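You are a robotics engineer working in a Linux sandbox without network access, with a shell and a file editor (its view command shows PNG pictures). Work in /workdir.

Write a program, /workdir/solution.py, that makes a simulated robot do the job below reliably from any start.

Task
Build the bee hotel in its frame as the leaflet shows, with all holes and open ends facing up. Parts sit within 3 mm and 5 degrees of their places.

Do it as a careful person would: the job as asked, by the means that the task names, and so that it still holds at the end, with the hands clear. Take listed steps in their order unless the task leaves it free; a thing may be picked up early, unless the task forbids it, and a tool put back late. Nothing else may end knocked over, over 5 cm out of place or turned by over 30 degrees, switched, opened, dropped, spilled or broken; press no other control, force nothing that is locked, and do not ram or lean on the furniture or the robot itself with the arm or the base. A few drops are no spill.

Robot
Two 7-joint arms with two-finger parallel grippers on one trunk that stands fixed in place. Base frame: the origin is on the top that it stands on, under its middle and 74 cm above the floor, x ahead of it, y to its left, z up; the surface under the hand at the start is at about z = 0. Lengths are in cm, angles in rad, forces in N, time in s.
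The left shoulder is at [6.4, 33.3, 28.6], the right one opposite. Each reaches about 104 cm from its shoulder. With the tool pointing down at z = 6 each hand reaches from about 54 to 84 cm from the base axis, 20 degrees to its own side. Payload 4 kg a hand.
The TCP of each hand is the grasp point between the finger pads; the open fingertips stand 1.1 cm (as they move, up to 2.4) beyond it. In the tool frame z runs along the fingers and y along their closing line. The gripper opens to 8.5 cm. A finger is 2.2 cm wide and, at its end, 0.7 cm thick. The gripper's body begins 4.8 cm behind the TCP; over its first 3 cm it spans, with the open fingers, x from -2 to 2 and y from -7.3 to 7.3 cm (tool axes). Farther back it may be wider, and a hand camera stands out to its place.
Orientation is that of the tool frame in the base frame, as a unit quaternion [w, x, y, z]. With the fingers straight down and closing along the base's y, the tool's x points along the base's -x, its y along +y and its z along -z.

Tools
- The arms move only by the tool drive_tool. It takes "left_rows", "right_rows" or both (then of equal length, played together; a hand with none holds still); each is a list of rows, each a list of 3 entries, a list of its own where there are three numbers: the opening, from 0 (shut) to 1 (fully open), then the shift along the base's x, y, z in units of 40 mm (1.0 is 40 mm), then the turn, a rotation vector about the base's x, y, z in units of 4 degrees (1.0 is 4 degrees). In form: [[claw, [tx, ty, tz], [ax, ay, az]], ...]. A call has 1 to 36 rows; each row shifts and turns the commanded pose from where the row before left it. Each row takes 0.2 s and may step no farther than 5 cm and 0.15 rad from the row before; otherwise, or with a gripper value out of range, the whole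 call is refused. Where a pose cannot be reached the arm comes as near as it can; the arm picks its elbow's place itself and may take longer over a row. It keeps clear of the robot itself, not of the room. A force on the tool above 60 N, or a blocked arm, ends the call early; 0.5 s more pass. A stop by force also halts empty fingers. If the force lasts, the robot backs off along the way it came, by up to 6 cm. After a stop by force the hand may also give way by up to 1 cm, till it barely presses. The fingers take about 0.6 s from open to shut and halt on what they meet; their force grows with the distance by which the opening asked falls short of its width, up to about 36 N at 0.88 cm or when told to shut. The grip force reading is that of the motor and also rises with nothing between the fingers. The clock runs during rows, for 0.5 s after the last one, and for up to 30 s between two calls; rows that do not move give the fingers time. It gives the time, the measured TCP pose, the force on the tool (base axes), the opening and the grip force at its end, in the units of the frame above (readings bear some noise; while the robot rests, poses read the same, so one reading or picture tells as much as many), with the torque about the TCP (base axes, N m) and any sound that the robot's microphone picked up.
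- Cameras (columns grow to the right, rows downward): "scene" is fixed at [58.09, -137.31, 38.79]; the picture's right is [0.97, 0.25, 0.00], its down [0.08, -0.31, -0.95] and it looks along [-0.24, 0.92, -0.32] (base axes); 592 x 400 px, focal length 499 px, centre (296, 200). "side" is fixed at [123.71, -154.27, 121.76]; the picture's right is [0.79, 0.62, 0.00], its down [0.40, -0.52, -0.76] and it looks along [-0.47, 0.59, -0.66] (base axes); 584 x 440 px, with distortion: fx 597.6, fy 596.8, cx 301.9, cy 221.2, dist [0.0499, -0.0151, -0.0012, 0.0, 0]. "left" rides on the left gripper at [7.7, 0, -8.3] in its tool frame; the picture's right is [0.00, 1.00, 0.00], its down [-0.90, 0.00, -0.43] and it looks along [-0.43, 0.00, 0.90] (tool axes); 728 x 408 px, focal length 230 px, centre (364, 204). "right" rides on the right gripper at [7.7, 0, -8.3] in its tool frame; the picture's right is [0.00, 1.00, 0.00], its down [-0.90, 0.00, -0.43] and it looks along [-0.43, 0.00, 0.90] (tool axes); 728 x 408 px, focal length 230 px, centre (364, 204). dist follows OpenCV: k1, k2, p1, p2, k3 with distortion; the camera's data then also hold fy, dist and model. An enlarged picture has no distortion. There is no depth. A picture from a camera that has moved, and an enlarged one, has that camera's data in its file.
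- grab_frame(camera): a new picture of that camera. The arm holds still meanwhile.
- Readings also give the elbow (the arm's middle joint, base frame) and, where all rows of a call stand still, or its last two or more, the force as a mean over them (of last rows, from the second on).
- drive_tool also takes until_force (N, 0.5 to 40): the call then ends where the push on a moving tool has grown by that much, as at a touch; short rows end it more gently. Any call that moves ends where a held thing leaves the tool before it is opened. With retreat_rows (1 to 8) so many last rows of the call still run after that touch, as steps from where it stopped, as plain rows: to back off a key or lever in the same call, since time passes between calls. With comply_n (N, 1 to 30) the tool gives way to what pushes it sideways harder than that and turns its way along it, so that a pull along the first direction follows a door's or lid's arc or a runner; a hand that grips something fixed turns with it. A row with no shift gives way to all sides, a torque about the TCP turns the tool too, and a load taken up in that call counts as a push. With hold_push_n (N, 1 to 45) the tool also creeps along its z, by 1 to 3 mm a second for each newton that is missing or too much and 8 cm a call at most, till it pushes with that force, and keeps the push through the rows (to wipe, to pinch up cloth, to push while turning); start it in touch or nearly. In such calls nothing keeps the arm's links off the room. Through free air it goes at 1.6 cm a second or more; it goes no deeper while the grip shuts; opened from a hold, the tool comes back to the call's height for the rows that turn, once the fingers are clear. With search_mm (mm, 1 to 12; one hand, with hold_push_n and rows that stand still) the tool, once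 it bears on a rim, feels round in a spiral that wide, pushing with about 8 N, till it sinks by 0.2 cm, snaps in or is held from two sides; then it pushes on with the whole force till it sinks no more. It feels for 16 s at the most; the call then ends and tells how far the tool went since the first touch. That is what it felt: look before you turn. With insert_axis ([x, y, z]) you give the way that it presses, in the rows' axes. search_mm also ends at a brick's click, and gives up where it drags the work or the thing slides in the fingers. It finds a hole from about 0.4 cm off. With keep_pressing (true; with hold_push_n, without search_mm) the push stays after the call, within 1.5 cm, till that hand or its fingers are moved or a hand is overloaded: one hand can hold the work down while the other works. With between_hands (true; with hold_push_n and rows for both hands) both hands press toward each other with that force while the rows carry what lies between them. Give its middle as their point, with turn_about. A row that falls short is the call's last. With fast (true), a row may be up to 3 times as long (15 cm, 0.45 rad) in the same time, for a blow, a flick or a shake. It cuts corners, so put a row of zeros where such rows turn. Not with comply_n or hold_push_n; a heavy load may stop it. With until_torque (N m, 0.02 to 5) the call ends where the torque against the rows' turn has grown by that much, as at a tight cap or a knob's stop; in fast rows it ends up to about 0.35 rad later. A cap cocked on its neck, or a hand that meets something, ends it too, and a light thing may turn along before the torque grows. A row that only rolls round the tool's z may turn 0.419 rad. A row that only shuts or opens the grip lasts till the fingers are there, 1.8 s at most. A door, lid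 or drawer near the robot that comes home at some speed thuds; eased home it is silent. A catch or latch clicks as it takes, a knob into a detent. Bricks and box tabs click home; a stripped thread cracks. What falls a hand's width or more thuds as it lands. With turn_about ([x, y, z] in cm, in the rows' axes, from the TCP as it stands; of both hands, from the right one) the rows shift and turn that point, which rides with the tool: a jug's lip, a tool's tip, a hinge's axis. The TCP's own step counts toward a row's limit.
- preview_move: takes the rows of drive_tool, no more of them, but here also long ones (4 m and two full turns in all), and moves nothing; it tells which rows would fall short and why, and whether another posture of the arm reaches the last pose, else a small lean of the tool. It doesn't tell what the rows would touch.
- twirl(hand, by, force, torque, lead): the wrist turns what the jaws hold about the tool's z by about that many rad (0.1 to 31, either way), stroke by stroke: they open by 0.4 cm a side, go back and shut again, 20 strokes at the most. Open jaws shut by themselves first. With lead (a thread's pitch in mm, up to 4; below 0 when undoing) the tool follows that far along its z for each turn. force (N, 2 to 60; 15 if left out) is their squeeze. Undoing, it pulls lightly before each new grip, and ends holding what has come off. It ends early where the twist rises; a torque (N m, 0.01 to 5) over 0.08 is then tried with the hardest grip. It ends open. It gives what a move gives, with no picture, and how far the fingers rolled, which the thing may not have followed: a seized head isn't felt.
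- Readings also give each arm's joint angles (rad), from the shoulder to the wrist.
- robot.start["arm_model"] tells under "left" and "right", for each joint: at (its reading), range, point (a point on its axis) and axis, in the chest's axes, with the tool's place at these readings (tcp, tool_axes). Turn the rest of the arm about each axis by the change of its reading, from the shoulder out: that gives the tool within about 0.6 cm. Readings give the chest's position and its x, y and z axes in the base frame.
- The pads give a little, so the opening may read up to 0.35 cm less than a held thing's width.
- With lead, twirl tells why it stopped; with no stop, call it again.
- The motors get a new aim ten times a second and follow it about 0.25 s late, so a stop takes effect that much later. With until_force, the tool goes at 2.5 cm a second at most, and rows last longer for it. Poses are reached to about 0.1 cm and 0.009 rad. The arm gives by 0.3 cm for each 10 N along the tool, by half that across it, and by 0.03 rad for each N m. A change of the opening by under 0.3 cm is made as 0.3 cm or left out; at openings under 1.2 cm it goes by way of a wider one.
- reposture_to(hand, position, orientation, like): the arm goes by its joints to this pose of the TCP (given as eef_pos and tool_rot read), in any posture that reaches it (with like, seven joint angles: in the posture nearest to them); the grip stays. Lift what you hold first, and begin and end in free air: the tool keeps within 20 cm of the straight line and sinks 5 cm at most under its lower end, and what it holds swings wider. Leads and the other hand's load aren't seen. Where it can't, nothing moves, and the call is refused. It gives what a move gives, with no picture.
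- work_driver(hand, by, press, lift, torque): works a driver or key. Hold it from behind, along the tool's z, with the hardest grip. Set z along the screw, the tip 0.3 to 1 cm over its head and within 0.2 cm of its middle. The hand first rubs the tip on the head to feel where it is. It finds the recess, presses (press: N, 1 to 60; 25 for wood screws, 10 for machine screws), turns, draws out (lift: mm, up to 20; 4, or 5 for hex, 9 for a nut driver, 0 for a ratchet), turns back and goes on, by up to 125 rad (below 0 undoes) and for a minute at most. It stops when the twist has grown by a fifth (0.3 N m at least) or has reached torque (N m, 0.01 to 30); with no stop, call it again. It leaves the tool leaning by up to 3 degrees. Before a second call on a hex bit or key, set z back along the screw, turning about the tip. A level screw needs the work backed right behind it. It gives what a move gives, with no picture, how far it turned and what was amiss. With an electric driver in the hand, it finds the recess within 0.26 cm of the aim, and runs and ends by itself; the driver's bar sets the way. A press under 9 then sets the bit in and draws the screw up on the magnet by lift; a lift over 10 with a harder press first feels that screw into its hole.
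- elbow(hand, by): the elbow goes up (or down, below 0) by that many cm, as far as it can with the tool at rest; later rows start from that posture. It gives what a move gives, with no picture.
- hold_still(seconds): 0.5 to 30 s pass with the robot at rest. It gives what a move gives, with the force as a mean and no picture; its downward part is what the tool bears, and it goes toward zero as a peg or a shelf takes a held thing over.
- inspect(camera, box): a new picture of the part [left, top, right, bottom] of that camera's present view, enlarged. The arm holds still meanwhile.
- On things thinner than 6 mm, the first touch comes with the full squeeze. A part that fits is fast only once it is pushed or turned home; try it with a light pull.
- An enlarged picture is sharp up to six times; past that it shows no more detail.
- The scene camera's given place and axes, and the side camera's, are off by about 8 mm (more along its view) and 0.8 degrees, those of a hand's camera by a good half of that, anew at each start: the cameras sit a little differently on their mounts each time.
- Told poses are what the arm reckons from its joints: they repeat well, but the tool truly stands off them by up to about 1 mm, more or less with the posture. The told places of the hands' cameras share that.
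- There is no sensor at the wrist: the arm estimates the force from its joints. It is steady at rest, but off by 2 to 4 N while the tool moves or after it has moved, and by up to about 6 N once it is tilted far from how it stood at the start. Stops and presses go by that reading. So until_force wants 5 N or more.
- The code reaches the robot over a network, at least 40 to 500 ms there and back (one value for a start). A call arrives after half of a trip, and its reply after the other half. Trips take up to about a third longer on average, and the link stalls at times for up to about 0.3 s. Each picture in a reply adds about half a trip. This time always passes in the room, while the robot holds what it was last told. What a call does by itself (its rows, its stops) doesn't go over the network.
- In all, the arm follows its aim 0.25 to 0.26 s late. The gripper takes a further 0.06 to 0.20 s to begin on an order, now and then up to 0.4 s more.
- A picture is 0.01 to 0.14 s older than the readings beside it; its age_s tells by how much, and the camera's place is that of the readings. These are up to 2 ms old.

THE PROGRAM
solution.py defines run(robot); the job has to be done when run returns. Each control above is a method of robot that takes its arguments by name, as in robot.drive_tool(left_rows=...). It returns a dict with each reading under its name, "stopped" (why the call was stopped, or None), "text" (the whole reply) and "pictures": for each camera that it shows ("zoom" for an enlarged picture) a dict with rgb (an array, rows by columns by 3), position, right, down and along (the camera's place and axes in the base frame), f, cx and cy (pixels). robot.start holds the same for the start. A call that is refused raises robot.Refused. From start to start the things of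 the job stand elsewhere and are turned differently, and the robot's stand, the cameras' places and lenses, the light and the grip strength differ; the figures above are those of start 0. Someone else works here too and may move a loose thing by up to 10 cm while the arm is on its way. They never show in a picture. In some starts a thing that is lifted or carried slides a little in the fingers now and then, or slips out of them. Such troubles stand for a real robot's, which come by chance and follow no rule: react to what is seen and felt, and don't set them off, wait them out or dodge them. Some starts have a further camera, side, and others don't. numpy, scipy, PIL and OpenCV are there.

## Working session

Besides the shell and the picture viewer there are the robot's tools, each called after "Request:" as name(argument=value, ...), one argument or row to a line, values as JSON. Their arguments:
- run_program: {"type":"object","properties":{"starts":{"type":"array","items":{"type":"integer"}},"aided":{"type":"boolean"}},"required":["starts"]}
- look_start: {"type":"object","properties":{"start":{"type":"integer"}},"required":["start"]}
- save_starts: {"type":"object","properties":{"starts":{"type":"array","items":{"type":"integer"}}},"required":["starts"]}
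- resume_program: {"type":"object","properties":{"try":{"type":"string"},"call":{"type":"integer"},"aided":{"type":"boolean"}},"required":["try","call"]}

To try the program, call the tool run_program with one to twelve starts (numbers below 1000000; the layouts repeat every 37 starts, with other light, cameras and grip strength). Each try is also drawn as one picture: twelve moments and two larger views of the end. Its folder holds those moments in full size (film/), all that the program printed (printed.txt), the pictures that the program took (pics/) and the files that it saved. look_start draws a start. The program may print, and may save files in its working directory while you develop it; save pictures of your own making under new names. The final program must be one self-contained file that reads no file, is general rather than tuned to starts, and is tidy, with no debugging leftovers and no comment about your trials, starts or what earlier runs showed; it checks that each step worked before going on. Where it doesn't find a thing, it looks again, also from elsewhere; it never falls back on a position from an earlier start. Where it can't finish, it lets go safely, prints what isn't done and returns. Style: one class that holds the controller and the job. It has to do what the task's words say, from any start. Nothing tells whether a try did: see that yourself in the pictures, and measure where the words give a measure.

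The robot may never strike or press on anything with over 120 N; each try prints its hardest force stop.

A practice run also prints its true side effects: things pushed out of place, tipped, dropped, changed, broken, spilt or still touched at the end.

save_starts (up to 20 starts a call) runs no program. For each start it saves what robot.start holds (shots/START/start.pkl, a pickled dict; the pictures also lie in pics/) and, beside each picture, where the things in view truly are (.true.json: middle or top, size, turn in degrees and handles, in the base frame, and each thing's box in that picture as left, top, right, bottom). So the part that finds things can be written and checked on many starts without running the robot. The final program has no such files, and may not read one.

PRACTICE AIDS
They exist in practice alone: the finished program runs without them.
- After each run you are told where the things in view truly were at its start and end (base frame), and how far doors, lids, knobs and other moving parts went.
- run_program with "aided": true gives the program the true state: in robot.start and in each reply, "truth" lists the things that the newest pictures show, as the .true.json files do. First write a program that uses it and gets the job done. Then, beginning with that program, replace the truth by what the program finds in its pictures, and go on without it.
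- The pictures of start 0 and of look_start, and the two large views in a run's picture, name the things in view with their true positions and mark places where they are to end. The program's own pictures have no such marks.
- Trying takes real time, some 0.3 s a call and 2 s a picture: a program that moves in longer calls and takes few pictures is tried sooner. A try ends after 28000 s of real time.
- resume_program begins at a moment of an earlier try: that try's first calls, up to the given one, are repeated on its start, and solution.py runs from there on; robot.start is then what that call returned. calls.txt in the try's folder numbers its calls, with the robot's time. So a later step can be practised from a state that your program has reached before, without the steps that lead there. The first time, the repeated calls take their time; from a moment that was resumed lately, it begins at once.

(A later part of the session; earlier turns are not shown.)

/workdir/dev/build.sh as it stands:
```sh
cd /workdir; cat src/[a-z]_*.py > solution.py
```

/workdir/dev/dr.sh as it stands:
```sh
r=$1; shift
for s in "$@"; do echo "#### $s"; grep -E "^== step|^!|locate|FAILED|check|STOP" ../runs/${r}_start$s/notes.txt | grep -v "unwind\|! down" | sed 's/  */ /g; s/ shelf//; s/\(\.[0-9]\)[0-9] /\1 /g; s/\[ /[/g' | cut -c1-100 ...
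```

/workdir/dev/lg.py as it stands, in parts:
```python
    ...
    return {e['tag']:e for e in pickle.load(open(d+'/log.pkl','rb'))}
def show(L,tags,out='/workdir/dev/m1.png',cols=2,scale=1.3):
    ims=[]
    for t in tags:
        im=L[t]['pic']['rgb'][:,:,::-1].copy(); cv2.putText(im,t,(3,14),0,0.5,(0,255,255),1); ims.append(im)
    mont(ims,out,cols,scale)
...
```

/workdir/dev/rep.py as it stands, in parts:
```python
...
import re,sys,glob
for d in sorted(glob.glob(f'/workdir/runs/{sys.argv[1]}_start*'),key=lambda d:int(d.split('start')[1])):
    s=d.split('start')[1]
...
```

Request:
run_program(
  starts=[238,230],
  aided=true,
)

```text
start 238: the program ran to its end; ended at 312 s after 161 calls; force stops 0; side effects: none; picture: runs/044_start238/film.png
truly, at the start (base frame, cm): grooved shelf board middle [36.5, -74.0, 3.6], turned 90.0 degrees; plain shelf board middle [31.5, -74.0, 3.6], turned 90.0 degrees; divider board middle [41.5, -78.7, 3.6], turned 90.0 degrees; drilled block middle [6.3, -20.4, 3.7], turned 16.0 degrees; roof board middle [26.5, -74.0, 5.0], turned 90.0 degrees; divider board middle [41.5, -69.3, 3.6], turned 90.0 degrees; drilled block middle [39.5, 0.0, 3.7], turned 121.0 degrees; roof board middle [21.5, -74.0, 5.0], turned 90.0 degrees; lacewing block middle [43.3, -16.8, 3.7], turned -104.0 degrees; cane plate middle [51.8, -69.3, 1.7], turned 96.0 degrees; thick bamboo cane middle [42.1, -26.5, 4.5], turned 54.0 degrees; thin bamboo cane middle [24.0, -24.5, 4.5], turned 90.0 degrees; thin bamboo cane middle [30.0, -18.7, 4.5], turned 90.0 degrees; thick bamboo cane middle [15.5, -49.6, 4.5], turned 87.0 degrees; thick bamboo cane middle [51.5, -16.6, 4.5], turned 137.0 degrees; thin bamboo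 cane middle [24.0, -12.9, 4.5], turned 90.0 degrees
truly, at the end (base frame, cm): grooved shelf board middle [41.2, -43.9, 4.2], turned 89.0 degrees; plain shelf board middle [32.6, -44.0, 4.2], turned -90.0 degrees; divider board middle [41.5, -78.7, 3.6], turned 90.0 degrees; drilled block middle [6.3, -20.4, 3.7], turned 16.0 degrees; roof board middle [26.5, -74.0, 5.0], turned 90.0 degrees; divider board middle [41.5, -69.3, 3.6], turned 90.0 degrees; drilled block middle [39.5, 0.0, 3.7], turned 121.0 degrees; roof board middle [21.5, -74.0, 5.0], turned 90.0 degrees; lacewing block middle [43.3, -16.8, 3.7], turned -104.0 degrees; cane plate middle [51.8, -69.3, 1.7], turned 96.0 degrees; thick bamboo cane middle [42.1, -26.5, 4.5], turned 54.0 degrees; thin bamboo cane middle [24.0, -24.5, 4.5], turned 90.0 degrees; thin bamboo cane middle [30.0, -18.7, 4.5], turned 90.0 degrees; thick bamboo cane middle [15.5, -49.6, 4.5], turned 87.0 degrees; thick bamboo cane middle [51.5, -16.6, 4.5], turned 137.0 degrees; thin bamboo cane middle [24.0, -12.9, 4.5], turned 90.0 degrees
the grooved shelf slipped out of the fingers; looking for it
the plain shelf slipped out of the fingers; looking for it
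The bee hotel is built.

start 230: the program ran to its end; ended at 368 s after 191 calls; force stops 0; side effects: none; picture: runs/044_start230/film.png
truly, at the start (base frame, cm): grooved shelf board middle [41.5, -79.0, 3.6], turned 90.0 degrees; plain shelf board middle [36.5, -79.0, 3.6], turned 90.0 degrees; divider board middle [46.5, -83.7, 3.6], turned 90.0 degrees; drilled block middle [57.6, -37.9, 3.7], turned -77.0 degrees; roof board middle [31.5, -79.0, 5.0], turned 90.0 degrees; divider board middle [46.5, -74.3, 3.6], turned 90.0 degrees; drilled block middle [42.7, -2.7, 3.7], turned 152.0 degrees; roof board middle [26.5, -79.0, 5.0], turned 90.0 degrees; lacewing block middle [16.9, -21.7, 3.7], turned 96.0 degrees; cane plate middle [54.9, -74.8, 1.7], turned -109.0 degrees; thick bamboo cane middle [38.9, -26.5, 4.5], turned 177.0 degrees; thin bamboo cane middle [29.0, -29.5, 4.5], turned 90.0 degrees; thin bamboo cane middle [35.0, -23.7, 4.5], turned 90.0 degrees; thick bamboo cane middle [10.1, -39.9, 4.5], turned 9.0 degrees; thick bamboo cane middle [23.1, -24.7, 4.5], turned 119.0 degrees; thin bamboo cane middle [29.0, -17.9, 4.5], turned 90.0 degrees
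truly, at the end (base frame, cm): grooved shelf board middle [46.3, -49.0, 4.2], turned 90.0 degrees; plain shelf board middle [37.7, -49.0, 4.2], turned -90.0 degrees; divider board middle [46.5, -83.7, 3.6], turned 90.0 degrees; drilled block middle [57.6, -37.9, 3.7], turned -77.0 degrees; roof board middle [31.5, -79.0, 5.0], turned 90.0 degrees; divider board middle [46.5, -74.3, 3.6], turned 90.0 degrees; drilled block middle [42.7, -2.7, 3.7], turned 152.0 degrees; roof board middle [26.5, -79.0, 5.0], turned 90.0 degrees; lacewing block middle [16.9, -21.7, 3.7], turned 96.0 degrees; cane plate middle [54.9, -74.8, 1.7], turned -109.0 degrees; thick bamboo cane middle [38.9, -26.5, 4.5], turned 177.0 degrees; thin bamboo cane middle [29.0, -29.5, 4.5], turned 90.0 degrees; thin bamboo cane middle [35.0, -23.7, 4.5], turned 90.0 degrees; thick bamboo cane middle [10.1, -39.9, 4.5], turned 9.0 degrees; thick bamboo cane middle [23.1, -24.7, 4.5], turned 119.0 degrees; thin bamboo cane middle [29.0, -17.9, 4.5], turned 90.0 degrees
the grooved shelf slipped out of the fingers; looking for it
the plain shelf slipped out of the fingers; looking for it
The bee hotel is built.
```

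```bash
cd /workdir/dev; N=30 sh dr.sh 044 238 230
```

```text
#### 238
== step 0 t 41.4 #12
! FORCED DROP grooved [40. -50. 8.45] #14
 locate grooved [41.4 -47.4 5.6 ] [0.9 0.0 -0.05] 0.7 #18
! rescue grooved 10.5 [38.4 -47.6 5.76] [38.7 -23.1 7.3 297.7 20.6 14.35] #18
! set down [46.4 -37.5 9.92] [-0. -1. -0.] [42.5 -10.2 11.3 190.0 -7.8 44.48] #24
! rescue grooved 3.8 [46.5 -37.5 9.92] [41.7 -12.8 12.6 100.4 48. 14.65] #28
 check [0.0 -0.0 -0.0 -0.0 0.1 -0.35] (0.93,138) #39
== step 1 t 190.6 #39
! FORCED DROP plain [32. -49. 8.45] #41
 locate plain [32.3 -48.2 8.32] [-0. 0.5 0.86] 0.9 #45
! rescue plain 1.8 [32.4 -49.8 5.75] [30.0 -28.5 10.5 294.3 -8.8 -6.82] #45
 check [0.0 0.0 0.0 -0.0 -0.0 -0.1 ] (0.99,106) #56
#### 230
== step 0 t 38.6 #12
! FORCED DROP grooved [44. -54. 8.45] #14
 locate grooved [45.2 -51.9 5.37] [1. 0.0 -0.01] 0.9 #18
! rescue grooved 8.5 [42.2 -52.0 5.41] [43.5 -25.7 6.5 117.2 -4.5 -1.56] #18
! set down [51.5 -55.5 9.92] [-0. 1. -0.] [48.5 -23.7 10.4 203.3 25.8 -59.79] #24
! rescue grooved 3.8 [51.5 -55.5 9.92] [49.1 -21.2 12.6 293.6 -47.9 -14.76] #28
 locate grooved [51.7 -52.6 9.99] [0. 1. -0.] 0.8 #33
! rescue grooved 4.1 [51.7 -55.6 10. ] [48.8 -19.3 12.2 291.9 -40.0 -7.57] #33
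 check [-0.0 -0.0 -0.0 -0.1 0.0 -0.03] (0.96,115) #50
== step 1 t 257.4 #50
! FORCED DROP plain [37. -56. 8.42] #52
 locate plain [36.2 -53.5 8.41] [0.0 0.5 0.84] 0.9 #56
! rescue plain 2.2 [36.0 -55.1 5.87] [35.7 -31.5 12.2 308.6 -20.9 -8.58] #56
 check [0.0 -0.0 -0.0 0.0 0.0 -0.01] (1.00,106) #67
```

```bash
cd /workdir/dev; cp -r ../src src_037; sh build.sh; cd ..; python -c "import solution"; tail -5 solution.py
```

```text
        print(*[('(%.2f,%d)' % x if isinstance(x, tuple) and len(x) == 2 else '%.2f' % x if isinstance(x, float) else x.round(2) if isinstance(x, np.ndarray) else x) for x in a], '#%d' % (len(self.log) - 1), file=self.notes)
def run(robot):
    h = Dev(robot)
    try: h.build()
    finally: h.save()
```

Request:
run_program(
  starts=[195,196,197,198,199,200,201,202,203,204],
)

```text
start 195: the program ran to its end; ended at 1138 s after 612 calls; force stops 0; side effects: none; picture: runs/045_start195/film.png
truly, at the start (base frame, cm): grooved shelf board middle [41.5, -84.0, 3.6], turned 90.0 degrees; plain shelf board middle [36.5, -84.0, 3.6], turned 90.0 degrees; divider board middle [46.5, -88.7, 3.6], turned 90.0 degrees; drilled block middle [15.3, -42.4, 3.7], turned 48.0 degrees; roof board middle [31.5, -84.0, 5.0], turned 90.0 degrees; divider board middle [46.5, -79.3, 3.6], turned 90.0 degrees; drilled block middle [30.7, -11.5, 3.7], turned 19.0 degrees; roof board middle [26.5, -84.0, 5.0], turned 90.0 degrees; lacewing block middle [48.0, -12.1, 3.7], turned 169.0 degrees; cane plate middle [55.6, -78.3, 1.7], turned 97.0 degrees; thick bamboo cane middle [55.8, -34.4, 4.5], turned 96.0 degrees; thin bamboo cane middle [29.0, -34.5, 4.5], turned 90.0 degrees; thin bamboo cane middle [35.0, -28.7, 4.5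], turned 90.0 degrees; thick bamboo cane middle [35.1, -38.3, 4.5], turned 20.0 degrees; thick bamboo cane middle [56.4, -47.1, 4.5], turned 11.0 degrees; thin bamboo cane middle [29.0, -22.9, 4.5], turned 90.0 degrees
truly, at the end (base frame, cm): grooved shelf board middle [46.3, -54.1, 4.2], turned 90.0 degrees; plain shelf board middle [37.7, -54.0, 4.2], turned 90.0 degrees; divider board middle [49.2, -51.1, 4.2], turned -179.0 degrees; drilled block middle [49.3, -48.1, 4.9], turned 90.0 degrees; roof board middle [32.9, -60.5, 5.6], turned 125.0 degrees; divider board middle [49.2, -57.0, 4.2], turned 180.0 degrees; drilled block middle [49.3, -59.9, 4.9], turned -90.0 degrees; roof board middle [32.9, -47.6, 5.6], turned -125.0 degrees; lacewing block middle [49.2, -54.0, 4.9], turned 90.0 degrees; cane plate middle [42.0, -54.1, 7.3], turned 90.0 degrees; thick bamboo cane middle [43.8, -60.3, 5.7], turned 96.0 degrees; thin bamboo cane middle [40.2, -51.3, 5.7], turned 0.0 degrees; thin bamboo cane middle [43.9, -56.9, 5.7], turned -15.0 degrees; thick bamboo cane middle [43.8, -51.2, 5.7], turned -55.0 degrees; thick bamboo cane middle [40.1, -56.8, 5.7], turned -49.0 degrees; thin bamboo cane middle [40.2, -60.4, 5.7], turned 105.0 degrees
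The bee hotel is built.

start 196: the program ran to its end; ended at 1232 s after 662 calls; force stops 0; side effects: none; picture: runs/045_start196/film.png
truly, at the start (base frame, cm): grooved shelf board middle [41.5, -79.0, 3.6], turned 90.0 degrees; plain shelf board middle [36.5, -79.0, 3.6], turned 90.0 degrees; divider board middle [46.5, -83.7, 3.6], turned 90.0 degrees; drilled block middle [17.3, -39.1, 3.7], turned 164.0 degrees; roof board middle [31.5, -79.0, 5.0], turned 90.0 degrees; divider board middle [46.5, -74.3, 3.6], turned 90.0 degrees; drilled block middle [21.9, -3.5, 3.7], turned -55.0 degrees; roof board middle [26.5, -79.0, 5.0], turned 90.0 degrees; lacewing block middle [18.4, -28.2, 3.7], turned -22.0 degrees; cane plate middle [55.7, -78.2, 1.7], turned 90.0 degrees; thick bamboo cane middle [42.1, -22.8, 4.5], turned 116.0 degrees; thin bamboo cane middle [29.0, -29.5, 4.5], turned 90.0 degrees; thin bamboo cane middle [35.0, -23.7, 4.5], turned 90.0 degrees; thick bamboo cane middle [39.4, -16.4, 4.5], turned -167.0 degrees; thick bamboo cane middle [11.5, -26.6, 4.5], turned -6.0 degrees; thin bamboo cane middle [29.0, -17.9, 4.5], turned 90.0 degrees
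truly, at the end (base frame, cm): grooved shelf board middle [46.5, -49.1, 4.2], turned 90.0 degrees; plain shelf board middle [37.8, -49.0, 4.2], turned 90.0 degrees; divider board middle [49.5, -46.2, 4.2], turned -180.0 degrees; drilled block middle [49.5, -43.2, 4.9], turned 90.0 degrees; roof board middle [33.1, -55.6, 5.6], turned 125.0 degrees; divider board middle [49.5, -52.1, 4.2], turned -180.0 degrees; drilled block middle [49.4, -55.1, 4.9], turned -90.0 degrees; roof board middle [33.1, -42.7, 5.6], turned -125.0 degrees; lacewing block middle [49.5, -49.2, 4.9], turned -89.0 degrees; cane plate middle [42.2, -49.1, 7.3], turned 90.0 degrees; thick bamboo cane middle [40.4, -52.0, 5.7], turned 27.0 degrees; thin bamboo cane middle [40.3, -46.4, 5.7], turned -14.0 degrees; thin bamboo cane middle [44.0, -52.0, 5.7], turned -15.0 degrees; thick bamboo cane middle [40.3, -42.9, 5.7], turned 148.0 degrees; thick bamboo cane middle [44.0, -55.5, 5.7], turned -21.0 degrees; thin bamboo cane middle [40.3, -55.5, 5.7], turned 14.0 degrees
The bee hotel is built.

start 197: the program ran to its end; ended at 1234 s after 676 calls; force stops 0; side effects: none; picture: runs/045_start197/film.png
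truly, at the start (base frame, cm): grooved shelf board middle [41.5, -79.0, 3.6], turned 90.0 degrees; plain shelf board middle [36.5, -79.0, 3.6], turned 90.0 degrees; divider board middle [46.5, -83.7, 3.6], turned 90.0 degrees; drilled block middle [20.0, -37.4, 3.7], turned -176.0 degrees; roof board middle [31.5, -79.0, 5.0], turned 90.0 degrees; divider board middle [46.5, -74.3, 3.6], turned 90.0 degrees; drilled block middle [50.1, -27.7, 3.7], turned 112.0 degrees; roof board middle [26.5, -79.0, 5.0], turned 90.0 degrees; lacewing block middle [17.3, -28.7, 3.7], turned 162.0 degrees; cane plate middle [55.8, -75.3, 1.7], turned 102.0 degrees; thick bamboo cane middle [24.4, -27.1, 4.5], turned -164.0 degrees; thin bamboo cane middle [29.0, -29.5, 4.5], turned 90.0 degrees; thin bamboo cane middle [35.0, -23.7, 4.5], turned 90.0 degrees; thick bamboo cane middle [22.1, -8.5, 4.5], turned -111.0 degrees; thick bamboo cane middle [38.9, -8.4, 4.5], turned 8.0 degrees; thin bamboo cane middle [29.0, -17.9, 4.5], turned 90.0 degrees
truly, at the end (base frame, cm): grooved shelf board middle [46.3, -49.0, 4.2], turned 90.0 degrees; plain shelf board middle [37.7, -49.0, 4.2], turned 90.0 degrees; divider board middle [49.3, -46.0, 4.2], turned 180.0 degrees; drilled block middle [49.3, -43.1, 4.9], turned 90.0 degrees; roof board middle [33.0, -55.4, 5.6], turned 125.0 degrees; divider board middle [49.3, -51.9, 4.2], turned -180.0 degrees; drilled block middle [49.2, -54.8, 4.9], turned 90.0 degrees; roof board middle [32.9, -42.6, 5.6], turned -125.0 degrees; lacewing block middle [49.2, -48.9, 4.9], turned 90.0 degrees; cane plate middle [42.0, -49.0, 7.3], turned 90.0 degrees; thick bamboo cane middle [43.8, -55.3, 5.7], turned -75.0 degrees; thin bamboo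 cane middle [40.2, -46.2, 5.7], turned -15.0 degrees; thin bamboo cane middle [43.8, -51.8, 5.7], turned -14.0 degrees; thick bamboo cane middle [40.1, -42.8, 5.7], turned 173.0 degrees; thick bamboo cane middle [43.8, -46.2, 5.7], turned -112.0 degrees; thin bamboo cane middle [40.2, -55.3, 5.7], turned 12.0 degrees
The bee hotel is built.

start 198: the program ran to its end; ended at 1245 s after 620 calls; force stops 0; side effects: none; picture: runs/045_start198/film.png
truly, at the start (base frame, cm): grooved shelf board middle [41.5, -79.0, 3.6], turned 90.0 degrees; plain shelf board middle [36.5, -79.0, 3.6], turned 90.0 degrees; divider board middle [46.5, -83.7, 3.6], turned 90.0 degrees; drilled block middle [23.3, -26.4, 3.7], turned 81.0 degrees; roof board middle [31.5, -79.0, 5.0], turned 90.0 degrees; divider board middle [46.5, -74.3, 3.6], turned 90.0 degrees; drilled block middle [56.0, -24.3, 3.7], turned -13.0 degrees; roof board middle [26.5, -79.0, 5.0], turned 90.0 degrees; lacewing block middle [56.8, -9.2, 3.7], turned -56.0 degrees; cane plate middle [55.7, -81.7, 1.7], turned 99.0 degrees; thick bamboo cane middle [48.1, -26.6, 4.5], turned 32.0 degrees; thin bamboo cane middle [29.0, -29.5, 4.5], turned 90.0 degrees; thin bamboo cane middle [35.0, -23.7, 4.5], turned 90.0 degrees; thick bamboo cane middle [14.6, -23.4, 4.5], turned 177.0 degrees; thick bamboo cane middle [42.2, -28.9, 4.5], turned 51.0 degrees; thin bamboo cane middle [29.0, -17.9, 4.5], turned 90.0 degrees
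truly, at the end (base frame, cm): grooved shelf board middle [46.4, -49.0, 4.2], turned 90.0 degrees; plain shelf board middle [37.8, -49.0, 4.2], turned 90.0 degrees; divider board middle [49.4, -46.0, 4.2], turned -180.0 degrees; drilled block middle [49.4, -43.1, 4.9], turned 90.0 degrees; roof board middle [33.1, -55.4, 5.6], turned 125.0 degrees; divider board middle [49.5, -51.9, 4.2], turned -180.0 degrees; drilled block middle [49.5, -54.7, 4.9], turned -90.0 degrees; roof board middle [33.0, -42.6, 5.6], turned -125.0 degrees; lacewing block middle [49.4, -48.9, 4.9], turned -90.0 degrees; cane plate middle [42.1, -48.9, 7.3], turned 90.0 degrees; thick bamboo cane middle [43.9, -46.2, 5.7], turned -74.0 degrees; thin bamboo cane middle [40.3, -46.2, 5.7], turned -15.0 degrees; thin bamboo cane middle [44.0, -51.7, 5.7], turned -14.0 degrees; thick bamboo cane middle [44.0, -55.2, 5.7], turned 156.0 degrees; thick bamboo cane middle [40.3, -51.8, 5.7], turned -24.0 degrees; thin bamboo cane middle [40.4, -55.2, 5.7], turned 105.0 degrees
The bee hotel is built.

start 199: the program ran to its end; ended at 1260 s after 638 calls; force stops 0; side effects: none; picture: runs/045_start199/film.png
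truly, at the start (base frame, cm): grooved shelf board middle [31.5, -84.0, 3.6], turned 90.0 degrees; plain shelf board middle [26.5, -84.0, 3.6], turned 90.0 degrees; divider board middle [36.5, -88.7, 3.6], turned 90.0 degrees; drilled block middle [37.3, -35.3, 3.7], turned 121.0 degrees; roof board middle [21.5, -84.0, 5.0], turned 90.0 degrees; divider board middle [36.5, -79.3, 3.6], turned 90.0 degrees; drilled block middle [36.3, -24.8, 3.7], turned -127.0 degrees; roof board middle [16.5, -84.0, 5.0], turned 90.0 degrees; lacewing block middle [19.3, -7.9, 3.7], turned -112.0 degrees; cane plate middle [44.0, -80.8, 1.7], turned 92.0 degrees; thick bamboo cane middle [12.9, -37.3, 4.5], turned 100.0 degrees; thin bamboo cane middle [19.0, -34.5, 4.5], turned 90.0 degrees; thin bamboo cane middle [25.0, -28.7, 4.5], turned 90.0 degrees; thick bamboo cane middle [5.0, -41.0, 4.5], turned -43.0 degrees; thick bamboo cane middle [48.8, -39.2, 4.5], turned -155.0 degrees; thin bamboo cane middle [19.0, -22.9, 4.5], turned 90.0 degrees
truly, at the end (base frame, cm): grooved shelf board middle [36.5, -53.9, 4.2], turned 90.0 degrees; plain shelf board middle [27.9, -53.9, 4.2], turned 90.0 degrees; divider board middle [39.5, -51.0, 4.2], turned -180.0 degrees; drilled block middle [39.4, -59.8, 4.9], turned 91.0 degrees; roof board middle [23.1, -60.4, 5.6], turned 125.0 degrees; divider board middle [39.5, -56.9, 4.2], turned -180.0 degrees; drilled block middle [39.4, -48.1, 4.9], turned -90.0 degrees; roof board middle [23.1, -47.6, 5.6], turned -125.0 degrees; lacewing block middle [39.5, -53.8, 4.9], turned 90.0 degrees; cane plate middle [32.1, -54.0, 7.3], turned 90.0 degrees; thick bamboo cane middle [33.9, -51.2, 5.7], turned 35.0 degrees; thin bamboo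 cane middle [34.0, -47.7, 5.7], turned -1.0 degrees; thin bamboo cane middle [34.0, -56.9, 5.7], turned -15.0 degrees; thick bamboo cane middle [34.0, -60.2, 5.7], turned 1.0 degrees; thick bamboo cane middle [30.2, -56.7, 5.7], turned 146.0 degrees; thin bamboo cane middle [30.2, -60.3, 5.7], turned -45.0 degrees
The bee hotel is built.

start 200: the program ran to its end; ended at 1212 s after 647 calls; force stops 0; side effects: none; picture: runs/045_start200/film.png
truly, at the start (base frame, cm): grooved shelf board middle [36.5, -74.0, 3.6], turned 90.0 degrees; plain shelf board middle [31.5, -74.0, 3.6], turned 90.0 degrees; divider board middle [41.5, -78.7, 3.6], turned 90.0 degrees; drilled block middle [43.7, -20.1, 3.7], turned -36.0 degrees; roof board middle [26.5, -74.0, 5.0], turned 90.0 degrees; divider board middle [41.5, -69.3, 3.6], turned 90.0 degrees; drilled block middle [35.6, -6.2, 3.7], turned -83.0 degrees; roof board middle [21.5, -74.0, 5.0], turned 90.0 degrees; lacewing block middle [40.3, 5.6, 3.7], turned -99.0 degrees; cane plate middle [51.4, -77.6, 1.7], turned 97.0 degrees; thick bamboo cane middle [17.0, -19.9, 4.5], turned -129.0 degrees; thin bamboo cane middle [24.0, -24.5, 4.5], turned 90.0 degrees; thin bamboo cane middle [30.0, -18.7, 4.5], turned 90.0 degrees; thick bamboo cane middle [19.4, -5.2, 4.5], turned -61.0 degrees; thick bamboo cane middle [16.5, -41.7, 4.5], turned 151.0 degrees; thin bamboo cane middle [24.0, -12.9, 4.5], turned 90.0 degrees
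truly, at the end (base frame, cm): grooved shelf board middle [41.4, -44.2, 4.2], turned 90.0 degrees; plain shelf board middle [32.8, -44.1, 4.2], turned 90.0 degrees; divider board middle [44.4, -41.2, 4.2], turned -179.0 degrees; drilled block middle [44.4, -50.0, 4.9], turned -89.0 degrees; roof board middle [28.0, -50.6, 5.6], turned 125.0 degrees; divider board middle [44.4, -47.0, 4.2], turned -179.0 degrees; drilled block middle [44.3, -38.2, 4.9], turned -90.0 degrees; roof board middle [28.0, -37.8, 5.6], turned -125.0 degrees; lacewing block middle [44.4, -44.1, 4.9], turned 91.0 degrees; cane plate middle [37.1, -44.2, 7.3], turned 90.0 degrees; thick bamboo cane middle [39.0, -41.3, 5.7], turned 103.0 degrees; thin bamboo cane middle [38.9, -37.8, 5.7], turned -30.0 degrees; thin bamboo cane middle [35.3, -41.4, 5.7], turned -30.0 degrees; thick bamboo cane middle [35.3, -46.9, 5.7], turned 163.0 degrees; thick bamboo cane middle [39.0, -50.4, 5.7], turned -138.0 degrees; thin bamboo cane middle [39.0, -47.0, 5.7], turned -56.0 degrees
The bee hotel is built.

start 201: the program ran to its end; ended at 1361 s after 674 calls; force stops 0; side effects: none; picture: runs/045_start201/film.png
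truly, at the start (base frame, cm): grooved shelf board middle [36.5, -74.0, 3.6], turned 90.0 degrees; plain shelf board middle [31.5, -74.0, 3.6], turned 90.0 degrees; divider board middle [41.5, -78.7, 3.6], turned 90.0 degrees; drilled block middle [6.3, -20.4, 3.7], turned 16.0 degrees; roof board middle [26.5, -74.0, 5.0], turned 90.0 degrees; divider board middle [41.5, -69.3, 3.6], turned 90.0 degrees; drilled block middle [39.5, 0.0, 3.7], turned 121.0 degrees; roof board middle [21.5, -74.0, 5.0], turned 90.0 degrees; lacewing block middle [43.3, -16.8, 3.7], turned -104.0 degrees; cane plate middle [51.7, -69.3, 1.7], turned 96.0 degrees; thick bamboo cane middle [42.1, -26.5, 4.5], turned 54.0 degrees; thin bamboo cane middle [24.0, -24.5, 4.5], turned 90.0 degrees; thin bamboo cane middle [30.0, -18.7, 4.5], turned 90.0 degrees; thick bamboo cane middle [15.4, -49.6, 4.5], turned 87.0 degrees; thick bamboo cane middle [51.5, -16.7, 4.5], turned 137.0 degrees; thin bamboo cane middle [24.0, -12.9, 4.5], turned 90.0 degrees
truly, at the end (base frame, cm): grooved shelf board middle [41.5, -43.9, 4.2], turned 90.0 degrees; plain shelf board middle [32.9, -43.9, 4.2], turned 90.0 degrees; divider board middle [44.5, -41.0, 4.2], turned -180.0 degrees; drilled block middle [44.4, -38.0, 4.9], turned -90.0 degrees; roof board middle [28.1, -50.4, 5.6], turned 125.0 degrees; divider board middle [44.5, -46.8, 4.2], turned 180.0 degrees; drilled block middle [44.5, -49.8, 4.9], turned -90.0 degrees; roof board middle [28.1, -37.6, 5.6], turned 55.0 degrees; lacewing block middle [44.4, -43.9, 4.9], turned 90.0 degrees; cane plate middle [37.2, -44.0, 7.3], turned 90.0 degrees; thick bamboo cane middle [35.4, -46.8, 5.7], turned -36.0 degrees; thin bamboo cane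 middle [39.0, -37.6, 5.7], turned 105.0 degrees; thin bamboo cane middle [35.4, -41.3, 5.7], turned -30.0 degrees; thick bamboo cane middle [39.0, -50.3, 5.7], turned 147.0 degrees; thick bamboo cane middle [39.0, -41.2, 5.7], turned 32.0 degrees; thin bamboo cane middle [39.0, -46.8, 5.7], turned -45.0 degrees
The bee hotel is built.

start 202: the program ran to its end; ended at 1221 s after 675 calls; force stops 0; side effects: none; picture: runs/045_start202/film.png
truly, at the start (base frame, cm): grooved shelf board middle [36.5, -79.0, 3.6], turned 90.0 degrees; plain shelf board middle [31.5, -79.0, 3.6], turned 90.0 degrees; divider board middle [41.5, -83.7, 3.6], turned 90.0 degrees; drilled block middle [6.1, -22.0, 3.7], turned 164.0 degrees; roof board middle [26.5, -79.0, 5.0], turned 90.0 degrees; divider board middle [41.5, -74.3, 3.6], turned 90.0 degrees; drilled block middle [46.4, -16.7, 3.7], turned -74.0 degrees; roof board middle [21.5, -79.0, 5.0], turned 90.0 degrees; lacewing block middle [37.1, -16.6, 3.7], turned 101.0 degrees; cane plate middle [52.3, -76.1, 1.7], turned 92.0 degrees; thick bamboo cane middle [18.1, -14.2, 4.5], turned -80.0 degrees; thin bamboo cane middle [24.0, -29.5, 4.5], turned 90.0 degrees; thin bamboo cane middle [30.0, -23.7, 4.5], turned 90.0 degrees; thick bamboo cane middle [17.8, -27.6, 4.5], turned -56.0 degrees; thick bamboo cane middle [31.2, -33.3, 4.5], turned -113.0 degrees; thin bamboo cane middle [24.0, -17.9, 4.5], turned 90.0 degrees
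truly, at the end (base frame, cm): grooved shelf board middle [41.4, -48.9, 4.2], turned 90.0 degrees; plain shelf board middle [32.8, -48.9, 4.2], turned 90.0 degrees; divider board middle [44.4, -45.9, 4.2], turned -180.0 degrees; drilled block middle [44.3, -43.1, 4.9], turned 91.0 degrees; roof board middle [28.0, -55.3, 5.6], turned 125.0 degrees; divider board middle [44.5, -51.8, 4.2], turned -180.0 degrees; drilled block middle [44.5, -54.8, 4.9], turned 91.0 degrees; roof board middle [28.0, -42.5, 5.6], turned -125.0 degrees; lacewing block middle [44.4, -48.8, 4.9], turned -89.0 degrees; cane plate middle [37.1, -48.9, 7.3], turned 90.0 degrees; thick bamboo cane middle [38.9, -46.1, 5.7], turned 129.0 degrees; thin bamboo cane middle [38.9, -42.6, 5.7], turned -15.0 degrees; thin bamboo cane middle [35.3, -46.1, 5.7], turned -14.0 degrees; thick bamboo cane middle [35.3, -42.6, 5.7], turned -116.0 degrees; thick bamboo cane middle [35.3, -51.7, 5.7], turned 172.0 degrees; thin bamboo cane middle [39.0, -51.7, 5.7], turned -35.0 degrees
The bee hotel is built.

start 203: the program ran to its end; ended at 1208 s after 624 calls; force stops 0; side effects: none; picture: runs/045_start203/film.png
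truly, at the start (base frame, cm): grooved shelf board middle [41.5, -79.0, 3.6], turned 90.0 degrees; plain shelf board middle [36.5, -79.0, 3.6], turned 90.0 degrees; divider board middle [46.5, -83.7, 3.6], turned 90.0 degrees; drilled block middle [41.8, -30.8, 3.7], turned 10.0 degrees; roof board middle [31.5, -79.0, 5.0], turned 90.0 degrees; divider board middle [46.5, -74.3, 3.6], turned 90.0 degrees; drilled block middle [49.7, -29.1, 3.7], turned 95.0 degrees; roof board middle [26.5, -79.0, 5.0], turned 90.0 degrees; lacewing block middle [54.3, -13.7, 3.7], turned -51.0 degrees; cane plate middle [56.0, -75.4, 1.7], turned -86.0 degrees; thick bamboo cane middle [40.9, 1.0, 4.5], turned -9.0 degrees; thin bamboo cane middle [29.0, -29.5, 4.5], turned 90.0 degrees; thin bamboo cane middle [35.0, -23.7, 4.5], turned 90.0 degrees; thick bamboo cane middle [43.0, -7.9, 4.5], turned -74.0 degrees; thick bamboo cane middle [53.3, -22.6, 4.5], turned -13.0 degrees; thin bamboo cane middle [29.0, -17.9, 4.5], turned 90.0 degrees
truly, at the end (base frame, cm): grooved shelf board middle [46.4, -49.1, 4.2], turned 90.0 degrees; plain shelf board middle [37.7, -49.0, 4.2], turned 90.0 degrees; divider board middle [49.4, -46.2, 4.2], turned 180.0 degrees; drilled block middle [49.3, -54.8, 4.9], turned -90.0 degrees; roof board middle [32.9, -55.4, 5.6], turned 125.0 degrees; divider board middle [49.3, -52.0, 4.2], turned 180.0 degrees; drilled block middle [49.4, -43.2, 4.9], turned -90.0 degrees; roof board middle [33.1, -42.6, 5.6], turned -125.0 degrees; lacewing block middle [49.3, -49.1, 4.9], turned -90.0 degrees; cane plate middle [42.1, -49.0, 7.3], turned -90.0 degrees; thick bamboo cane middle [40.2, -42.7, 5.7], turned -69.0 degrees; thin bamboo cane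 middle [40.2, -46.2, 5.7], turned -15.0 degrees; thin bamboo cane middle [43.9, -51.9, 5.7], turned -15.0 degrees; thick bamboo cane middle [43.9, -46.2, 5.7], turned 167.0 degrees; thick bamboo cane middle [40.2, -51.9, 5.7], turned -102.0 degrees; thin bamboo cane middle [40.2, -55.3, 5.7], turned 15.0 degrees
The bee hotel is built.

start 204: the program ran to its end; ended at 1365 s after 654 calls; force stops 0; side effects: none; picture: runs/045_start204/film.png
truly, at the start (base frame, cm): grooved shelf board middle [41.5, -79.0, 3.6], turned 90.0 degrees; plain shelf board middle [36.5, -79.0, 3.6], turned 90.0 degrees; divider board middle [46.5, -83.7, 3.6], turned 90.0 degrees; drilled block middle [23.0, -24.5, 3.7], turned -42.0 degrees; roof board middle [31.5, -79.0, 5.0], turned 90.0 degrees; divider board middle [46.5, -74.3, 3.6], turned 90.0 degrees; drilled block middle [56.5, -31.5, 3.7], turned -102.0 degrees; roof board middle [26.5, -79.0, 5.0], turned 90.0 degrees; lacewing block middle [57.7, -23.0, 3.7], turned -37.0 degrees; cane plate middle [55.5, -84.7, 1.7], turned -76.0 degrees; thick bamboo cane middle [42.6, -5.7, 4.5], turned 119.0 degrees; thin bamboo cane middle [29.0, -29.5, 4.5], turned 90.0 degrees; thin bamboo cane middle [35.0, -23.7, 4.5], turned 90.0 degrees; thick bamboo cane middle [44.8, -27.5, 4.5], turned 33.0 degrees; thick bamboo cane middle [18.4, -13.6, 4.5], turned 50.0 degrees; thin bamboo cane middle [29.0, -17.9, 4.5], turned 90.0 degrees
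truly, at the end (base frame, cm): grooved shelf board middle [46.4, -49.0, 4.2], turned 90.0 degrees; plain shelf board middle [37.8, -49.0, 4.2], turned 90.0 degrees; divider board middle [49.4, -46.0, 4.2], turned 180.0 degrees; drilled block middle [49.4, -43.1, 4.9], turned -90.0 degrees; roof board middle [33.1, -55.4, 5.6], turned 125.0 degrees; divider board middle [49.4, -51.8, 4.2], turned -180.0 degrees; drilled block middle [49.5, -54.9, 4.9], turned 90.0 degrees; roof board middle [33.0, -42.5, 5.6], turned -125.0 degrees; lacewing block middle [49.4, -48.8, 4.9], turned -90.0 degrees; cane plate middle [42.1, -48.9, 7.3], turned -90.0 degrees; thick bamboo cane middle [44.0, -46.1, 5.7], turned -1.0 degrees; thin bamboo cane middle [40.3, -46.2, 5.7], turned -15.0 degrees; thin bamboo cane middle [43.9, -51.8, 5.7], turned -15.0 degrees; thick bamboo cane middle [40.3, -51.8, 5.7], turned -57.0 degrees; thick bamboo cane middle [40.3, -42.6, 5.7], turned 5.0 degrees; thin bamboo cane middle [40.3, -55.3, 5.7], turned 14.0 degrees
The bee hotel is built.
```

```bash
cd /workdir/dev; python rep.py 045 | head -120; cat > ends.py <<'E'
"""ends.py RUN: montage of the end views"""
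import sys,glob,cv2,numpy as np
ds=sorted(glob.glob(f'/workdir/runs/{sys.argv[1]}_start*'),key=lambda d:int(d.split('start')[1]))
ims=[]
for d in ds:
    im=cv2.imread(d+'/film.png')[660:930,780:1120]; im=cv2.resize(im,None,fx=1.4,fy=1.4,interpolation=cv2.INTER_CUBIC)
    cv2.putText(im,d.split('start')[1],(5,22),0,0.8,(0,255,255),2); ims.append(im)
while len(ims)%4: ims.append(ims[0]*0)
cv2.imwrite('/workdir/dev/m1.png',np.vstack([np.hstack(ims[i:i+4]) for i in range(0,len(ims),4)]))
E
python ends.py 045
```

```text
##### 195
7  in hand [0.13 0.01 0.05 0.5 0.17 0.02] (0.35,253) (0.90,304) #109
18 ! unwind [ 0.36 0.9 1.77 1.91 -0.87 1.51 -1.54] #276
##### 196
0  entry 0.86 [ 0.01 -0.04 -0.04 -0.01 -0.2 0.1 ] #20
0  entry 0.60 [-0.07 0.01 -0.3 0.39 0.72 -0.3 ] #26
14  in hand [-0.08 -0.02 -0.02 -0.08 -0.03 0. ] (0.86,68) (0.82,40) SLID #224
##### 197
0  entry 0.76 [-0.01 -0.06 -0.14 -0.14 0.09 -0.03] #20
4  gone drilled block [0.1 0.09 6.86] (0.09,197) #73
5  in hand [ 0.14 -0.03 0.36 0.13 -1.62 -0.01] (0.90,190) (0.95,178) SLID #96
6  in hand [-0.12 0.03 0.06 -0.05 0.03 0.16] (0.73,144) (0.94,97) #111
17  in hand [ 0.4 0.03 1.28 -0.18 0.18 0.11] (0.97,116) (0.98,142) SLID #272
18 ! unwind [ 0.5 0.44 1.34 1.98 -0.48 1.1 -2.1 ] #295
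##### 198
0  entry 0.82 [-0.02 -0.04 -0.08 -0.32 0.21 -0.16] #20
5  in hand [ 0.1 -0.07 0.19 0.35 -0.59 -0.02] (0.96,190) (0.46,175) SLID #91
12  in hand [-0.48 -0.02 0.05 -0.06 -2.42 -0.01] (0.85,63) (0.56,62) #178
14  in hand [ 0.6 -0.07 -0.28 0.16 2.7 -0.01] (0.74,68) (0.70,60) SLID #208
15  in hand [-0.09 -0.04 -0.11 0.3 -0.58 -0. ] (0.83,62) (0.89,37) SLID #227
18  in hand [-0.05 -0.02 0.5 0.05 -0.55 -0.2 ] (0.95,116) (0.97,146) #264
18  in hand [-0.02 -0.1 1.14 0.5 -0.37 0.02] (0.95,123) (0.76,145) SLID #266
##### 199
0  entry 0.83 [-0. -0.03 -0.07 -0.11 -0.01 0.02] #20
1  in hand [-0.15 -0.02 -0.04 -0.27 0.15 -0.12] (0.74,80) (0.97,133) #35
10  in hand [ 0.35 0.09 -0.3 -0.18 0.01 0.1 ] (0.69,88) (0.94,52) SLID #154
12  in hand [ 0.12 -0.08 0.03 0.19 0.66 0. ] (0.60,69) (0.81,61) #178
13  in hand [-0.04 -0.07 -0. 0.19 -0.5 -0.02] (0.73,70) (0.82,61) #195
14  in hand [ 0.05 -0.09 0.07 0.26 0.33 -0.06] (0.62,70) (0.66,62) #208
15  in hand [ 0.05 -0.05 -0.05 0.01 -0.52 0.01] (0.68,71) (0.96,63) #227
16  seen log [-0. -0.01 -0. ] (0.74,121) #238
16  in hand [ 0.03 -0.07 -0.01 0.27 -0.13 -0. ] (0.71,117) (0.92,58) #240
17  entry 0.71 [ 0.04 0.02 -0.19 0.2 0.28 0.15] #257
##### 200
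0  entry 0.78 [-0.02 -0.08 -0.12 0.37 -0.11 0.2 ] #20
0  entry 0.64 [-0.04 0.04 -0.26 -0.31 0.71 -0.1 ] #26
9  gone thin cane [ 0.28 -0.16 0. ] (0.33,48) #144
9 ! unwind [-0.48 0.1 -1.58 2.24 0.13 0.91 1.23] #148
11  in hand [ 0.25 -0.05 0.34 -0.24 -0.26 0.11] (0.80,70) (0.90,31) #186
15  in hand [ 0.09 -0.07 -0.14 0.01 -0.22 0. ] (0.88,68) (0.89,38) SLID #238
##### 201
0  entry 0.76 [ 0.01 -0.04 -0.14 0.36 -0.27 0.11] #20
2  entry 0.82 [-0.04 0.01 -0.08 -0.18 -0.23 -0.31] #54
5  seen drilled block [ 0.06 -0.29 -0.21] (0.73,197) #99
5  in hand [ 0.31 -0.02 -0.24 0.3 0.21 0.11] (0.91,187) (0.92,202) #103
7  in hand [0.02 0.05 0.06 0.28 0.06 0.1 ] (0.65,259) (0.87,303) #129
7  in hand [-0.08 -0.08 0.12 1.54 -0.23 -1.04] (0.70,234) (0.69,251) #137
12  in hand [ 0.11 -0.04 -0.06 0.19 0.28 0. ] (0.69,62) (0.84,38) #196
13  in hand [ 0.09 -0.05 -0.11 0.19 -0.28 0. ] (0.76,64) (0.98,42) SLID #211
14  in hand [ 0.04 0.03 -0.03 -0.11 0.12 0. ] (0.72,63) (1.00,36) #228
16  in hand [-0.18 -0.07 0.07 0.54 -0.72 0. ] (0.68,117) (0.84,76) #260
18 ! unwind [ 1.02 0.78 1.87 2.43 -0.79 1.12 -0.82] #295
##### 202
0  entry 0.79 [ 0.01 -0.03 -0.11 -0.17 -0. 0.07] #20
0  entry 0.71 [-0.03 0.03 -0.19 0.32 -0.43 -0.21] #26
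4  gone drilled block [ 0.03 -0.21 -8.26] (0.14,197) #79
12  in hand [-0.35 0.01 0.12 -0.36 -1.73 -0. ] (0.91,70) (0.74,59) #197
18  in hand [ 0.02 -0.09 0.34 0.28 -0.06 0.03] (0.91,108) (0.98,95) SLID #283
18 ! unwind [ 0.47 1. 2.04 2.1 -0.86 1.62 -1.34] #293
##### 203
0  in hand [ 0.04 -0.02 -0.07 -0.33 2.06 -0.07] (0.80,121) (0.93,187) #24
1  in hand [-0. 0.02 -0.03 -0.35 -0.39 0.36] (0.64,72) (0.98,137) #35
18 ! unwind [ 0.55 0.61 1.57 1.98 -0.66 1.24 -1.87] #274
##### 204
0  in hand [-0.37 0.07 -0.12 -0.6 -4.9 -0.52] (0.94,65) (0.93,179) SLID #22
0  in hand [-0.37 0.07 -0.13 -0.71 -4.88 -0.65] (0.92,65) (0.94,185) SLID #28
7  in hand [-0.08 0.11 0.12 0.22 -0.31 -0.03] (0.52,247) (0.97,310) #115
12  in hand [ 0.04 -0.02 -0.14 0. -0.54 0. ] (0.83,61) (0.84,45) SLID #178
13  in hand [-0.02 0.03 -0.1 -0.25 -0.54 0. ] (0.65,62) (0.89,45) #197
14  entry 0.84 [ 0.02 0.02 -0.06 0.01 0.03 -0.01] #220
14  entry 0.80 [-0.03 -0.04 -0.1 0.13 -0.01 0.04] #226
15  in hand [ 0.08 -0.02 -0.24 0.01 -0.24 0. ] (0.73,61) (0.78,36) SLID #239
18 ! unwind [ 0.56 0.69 1.65 1.99 -0.72 1.3 -1.8 ] #292
```

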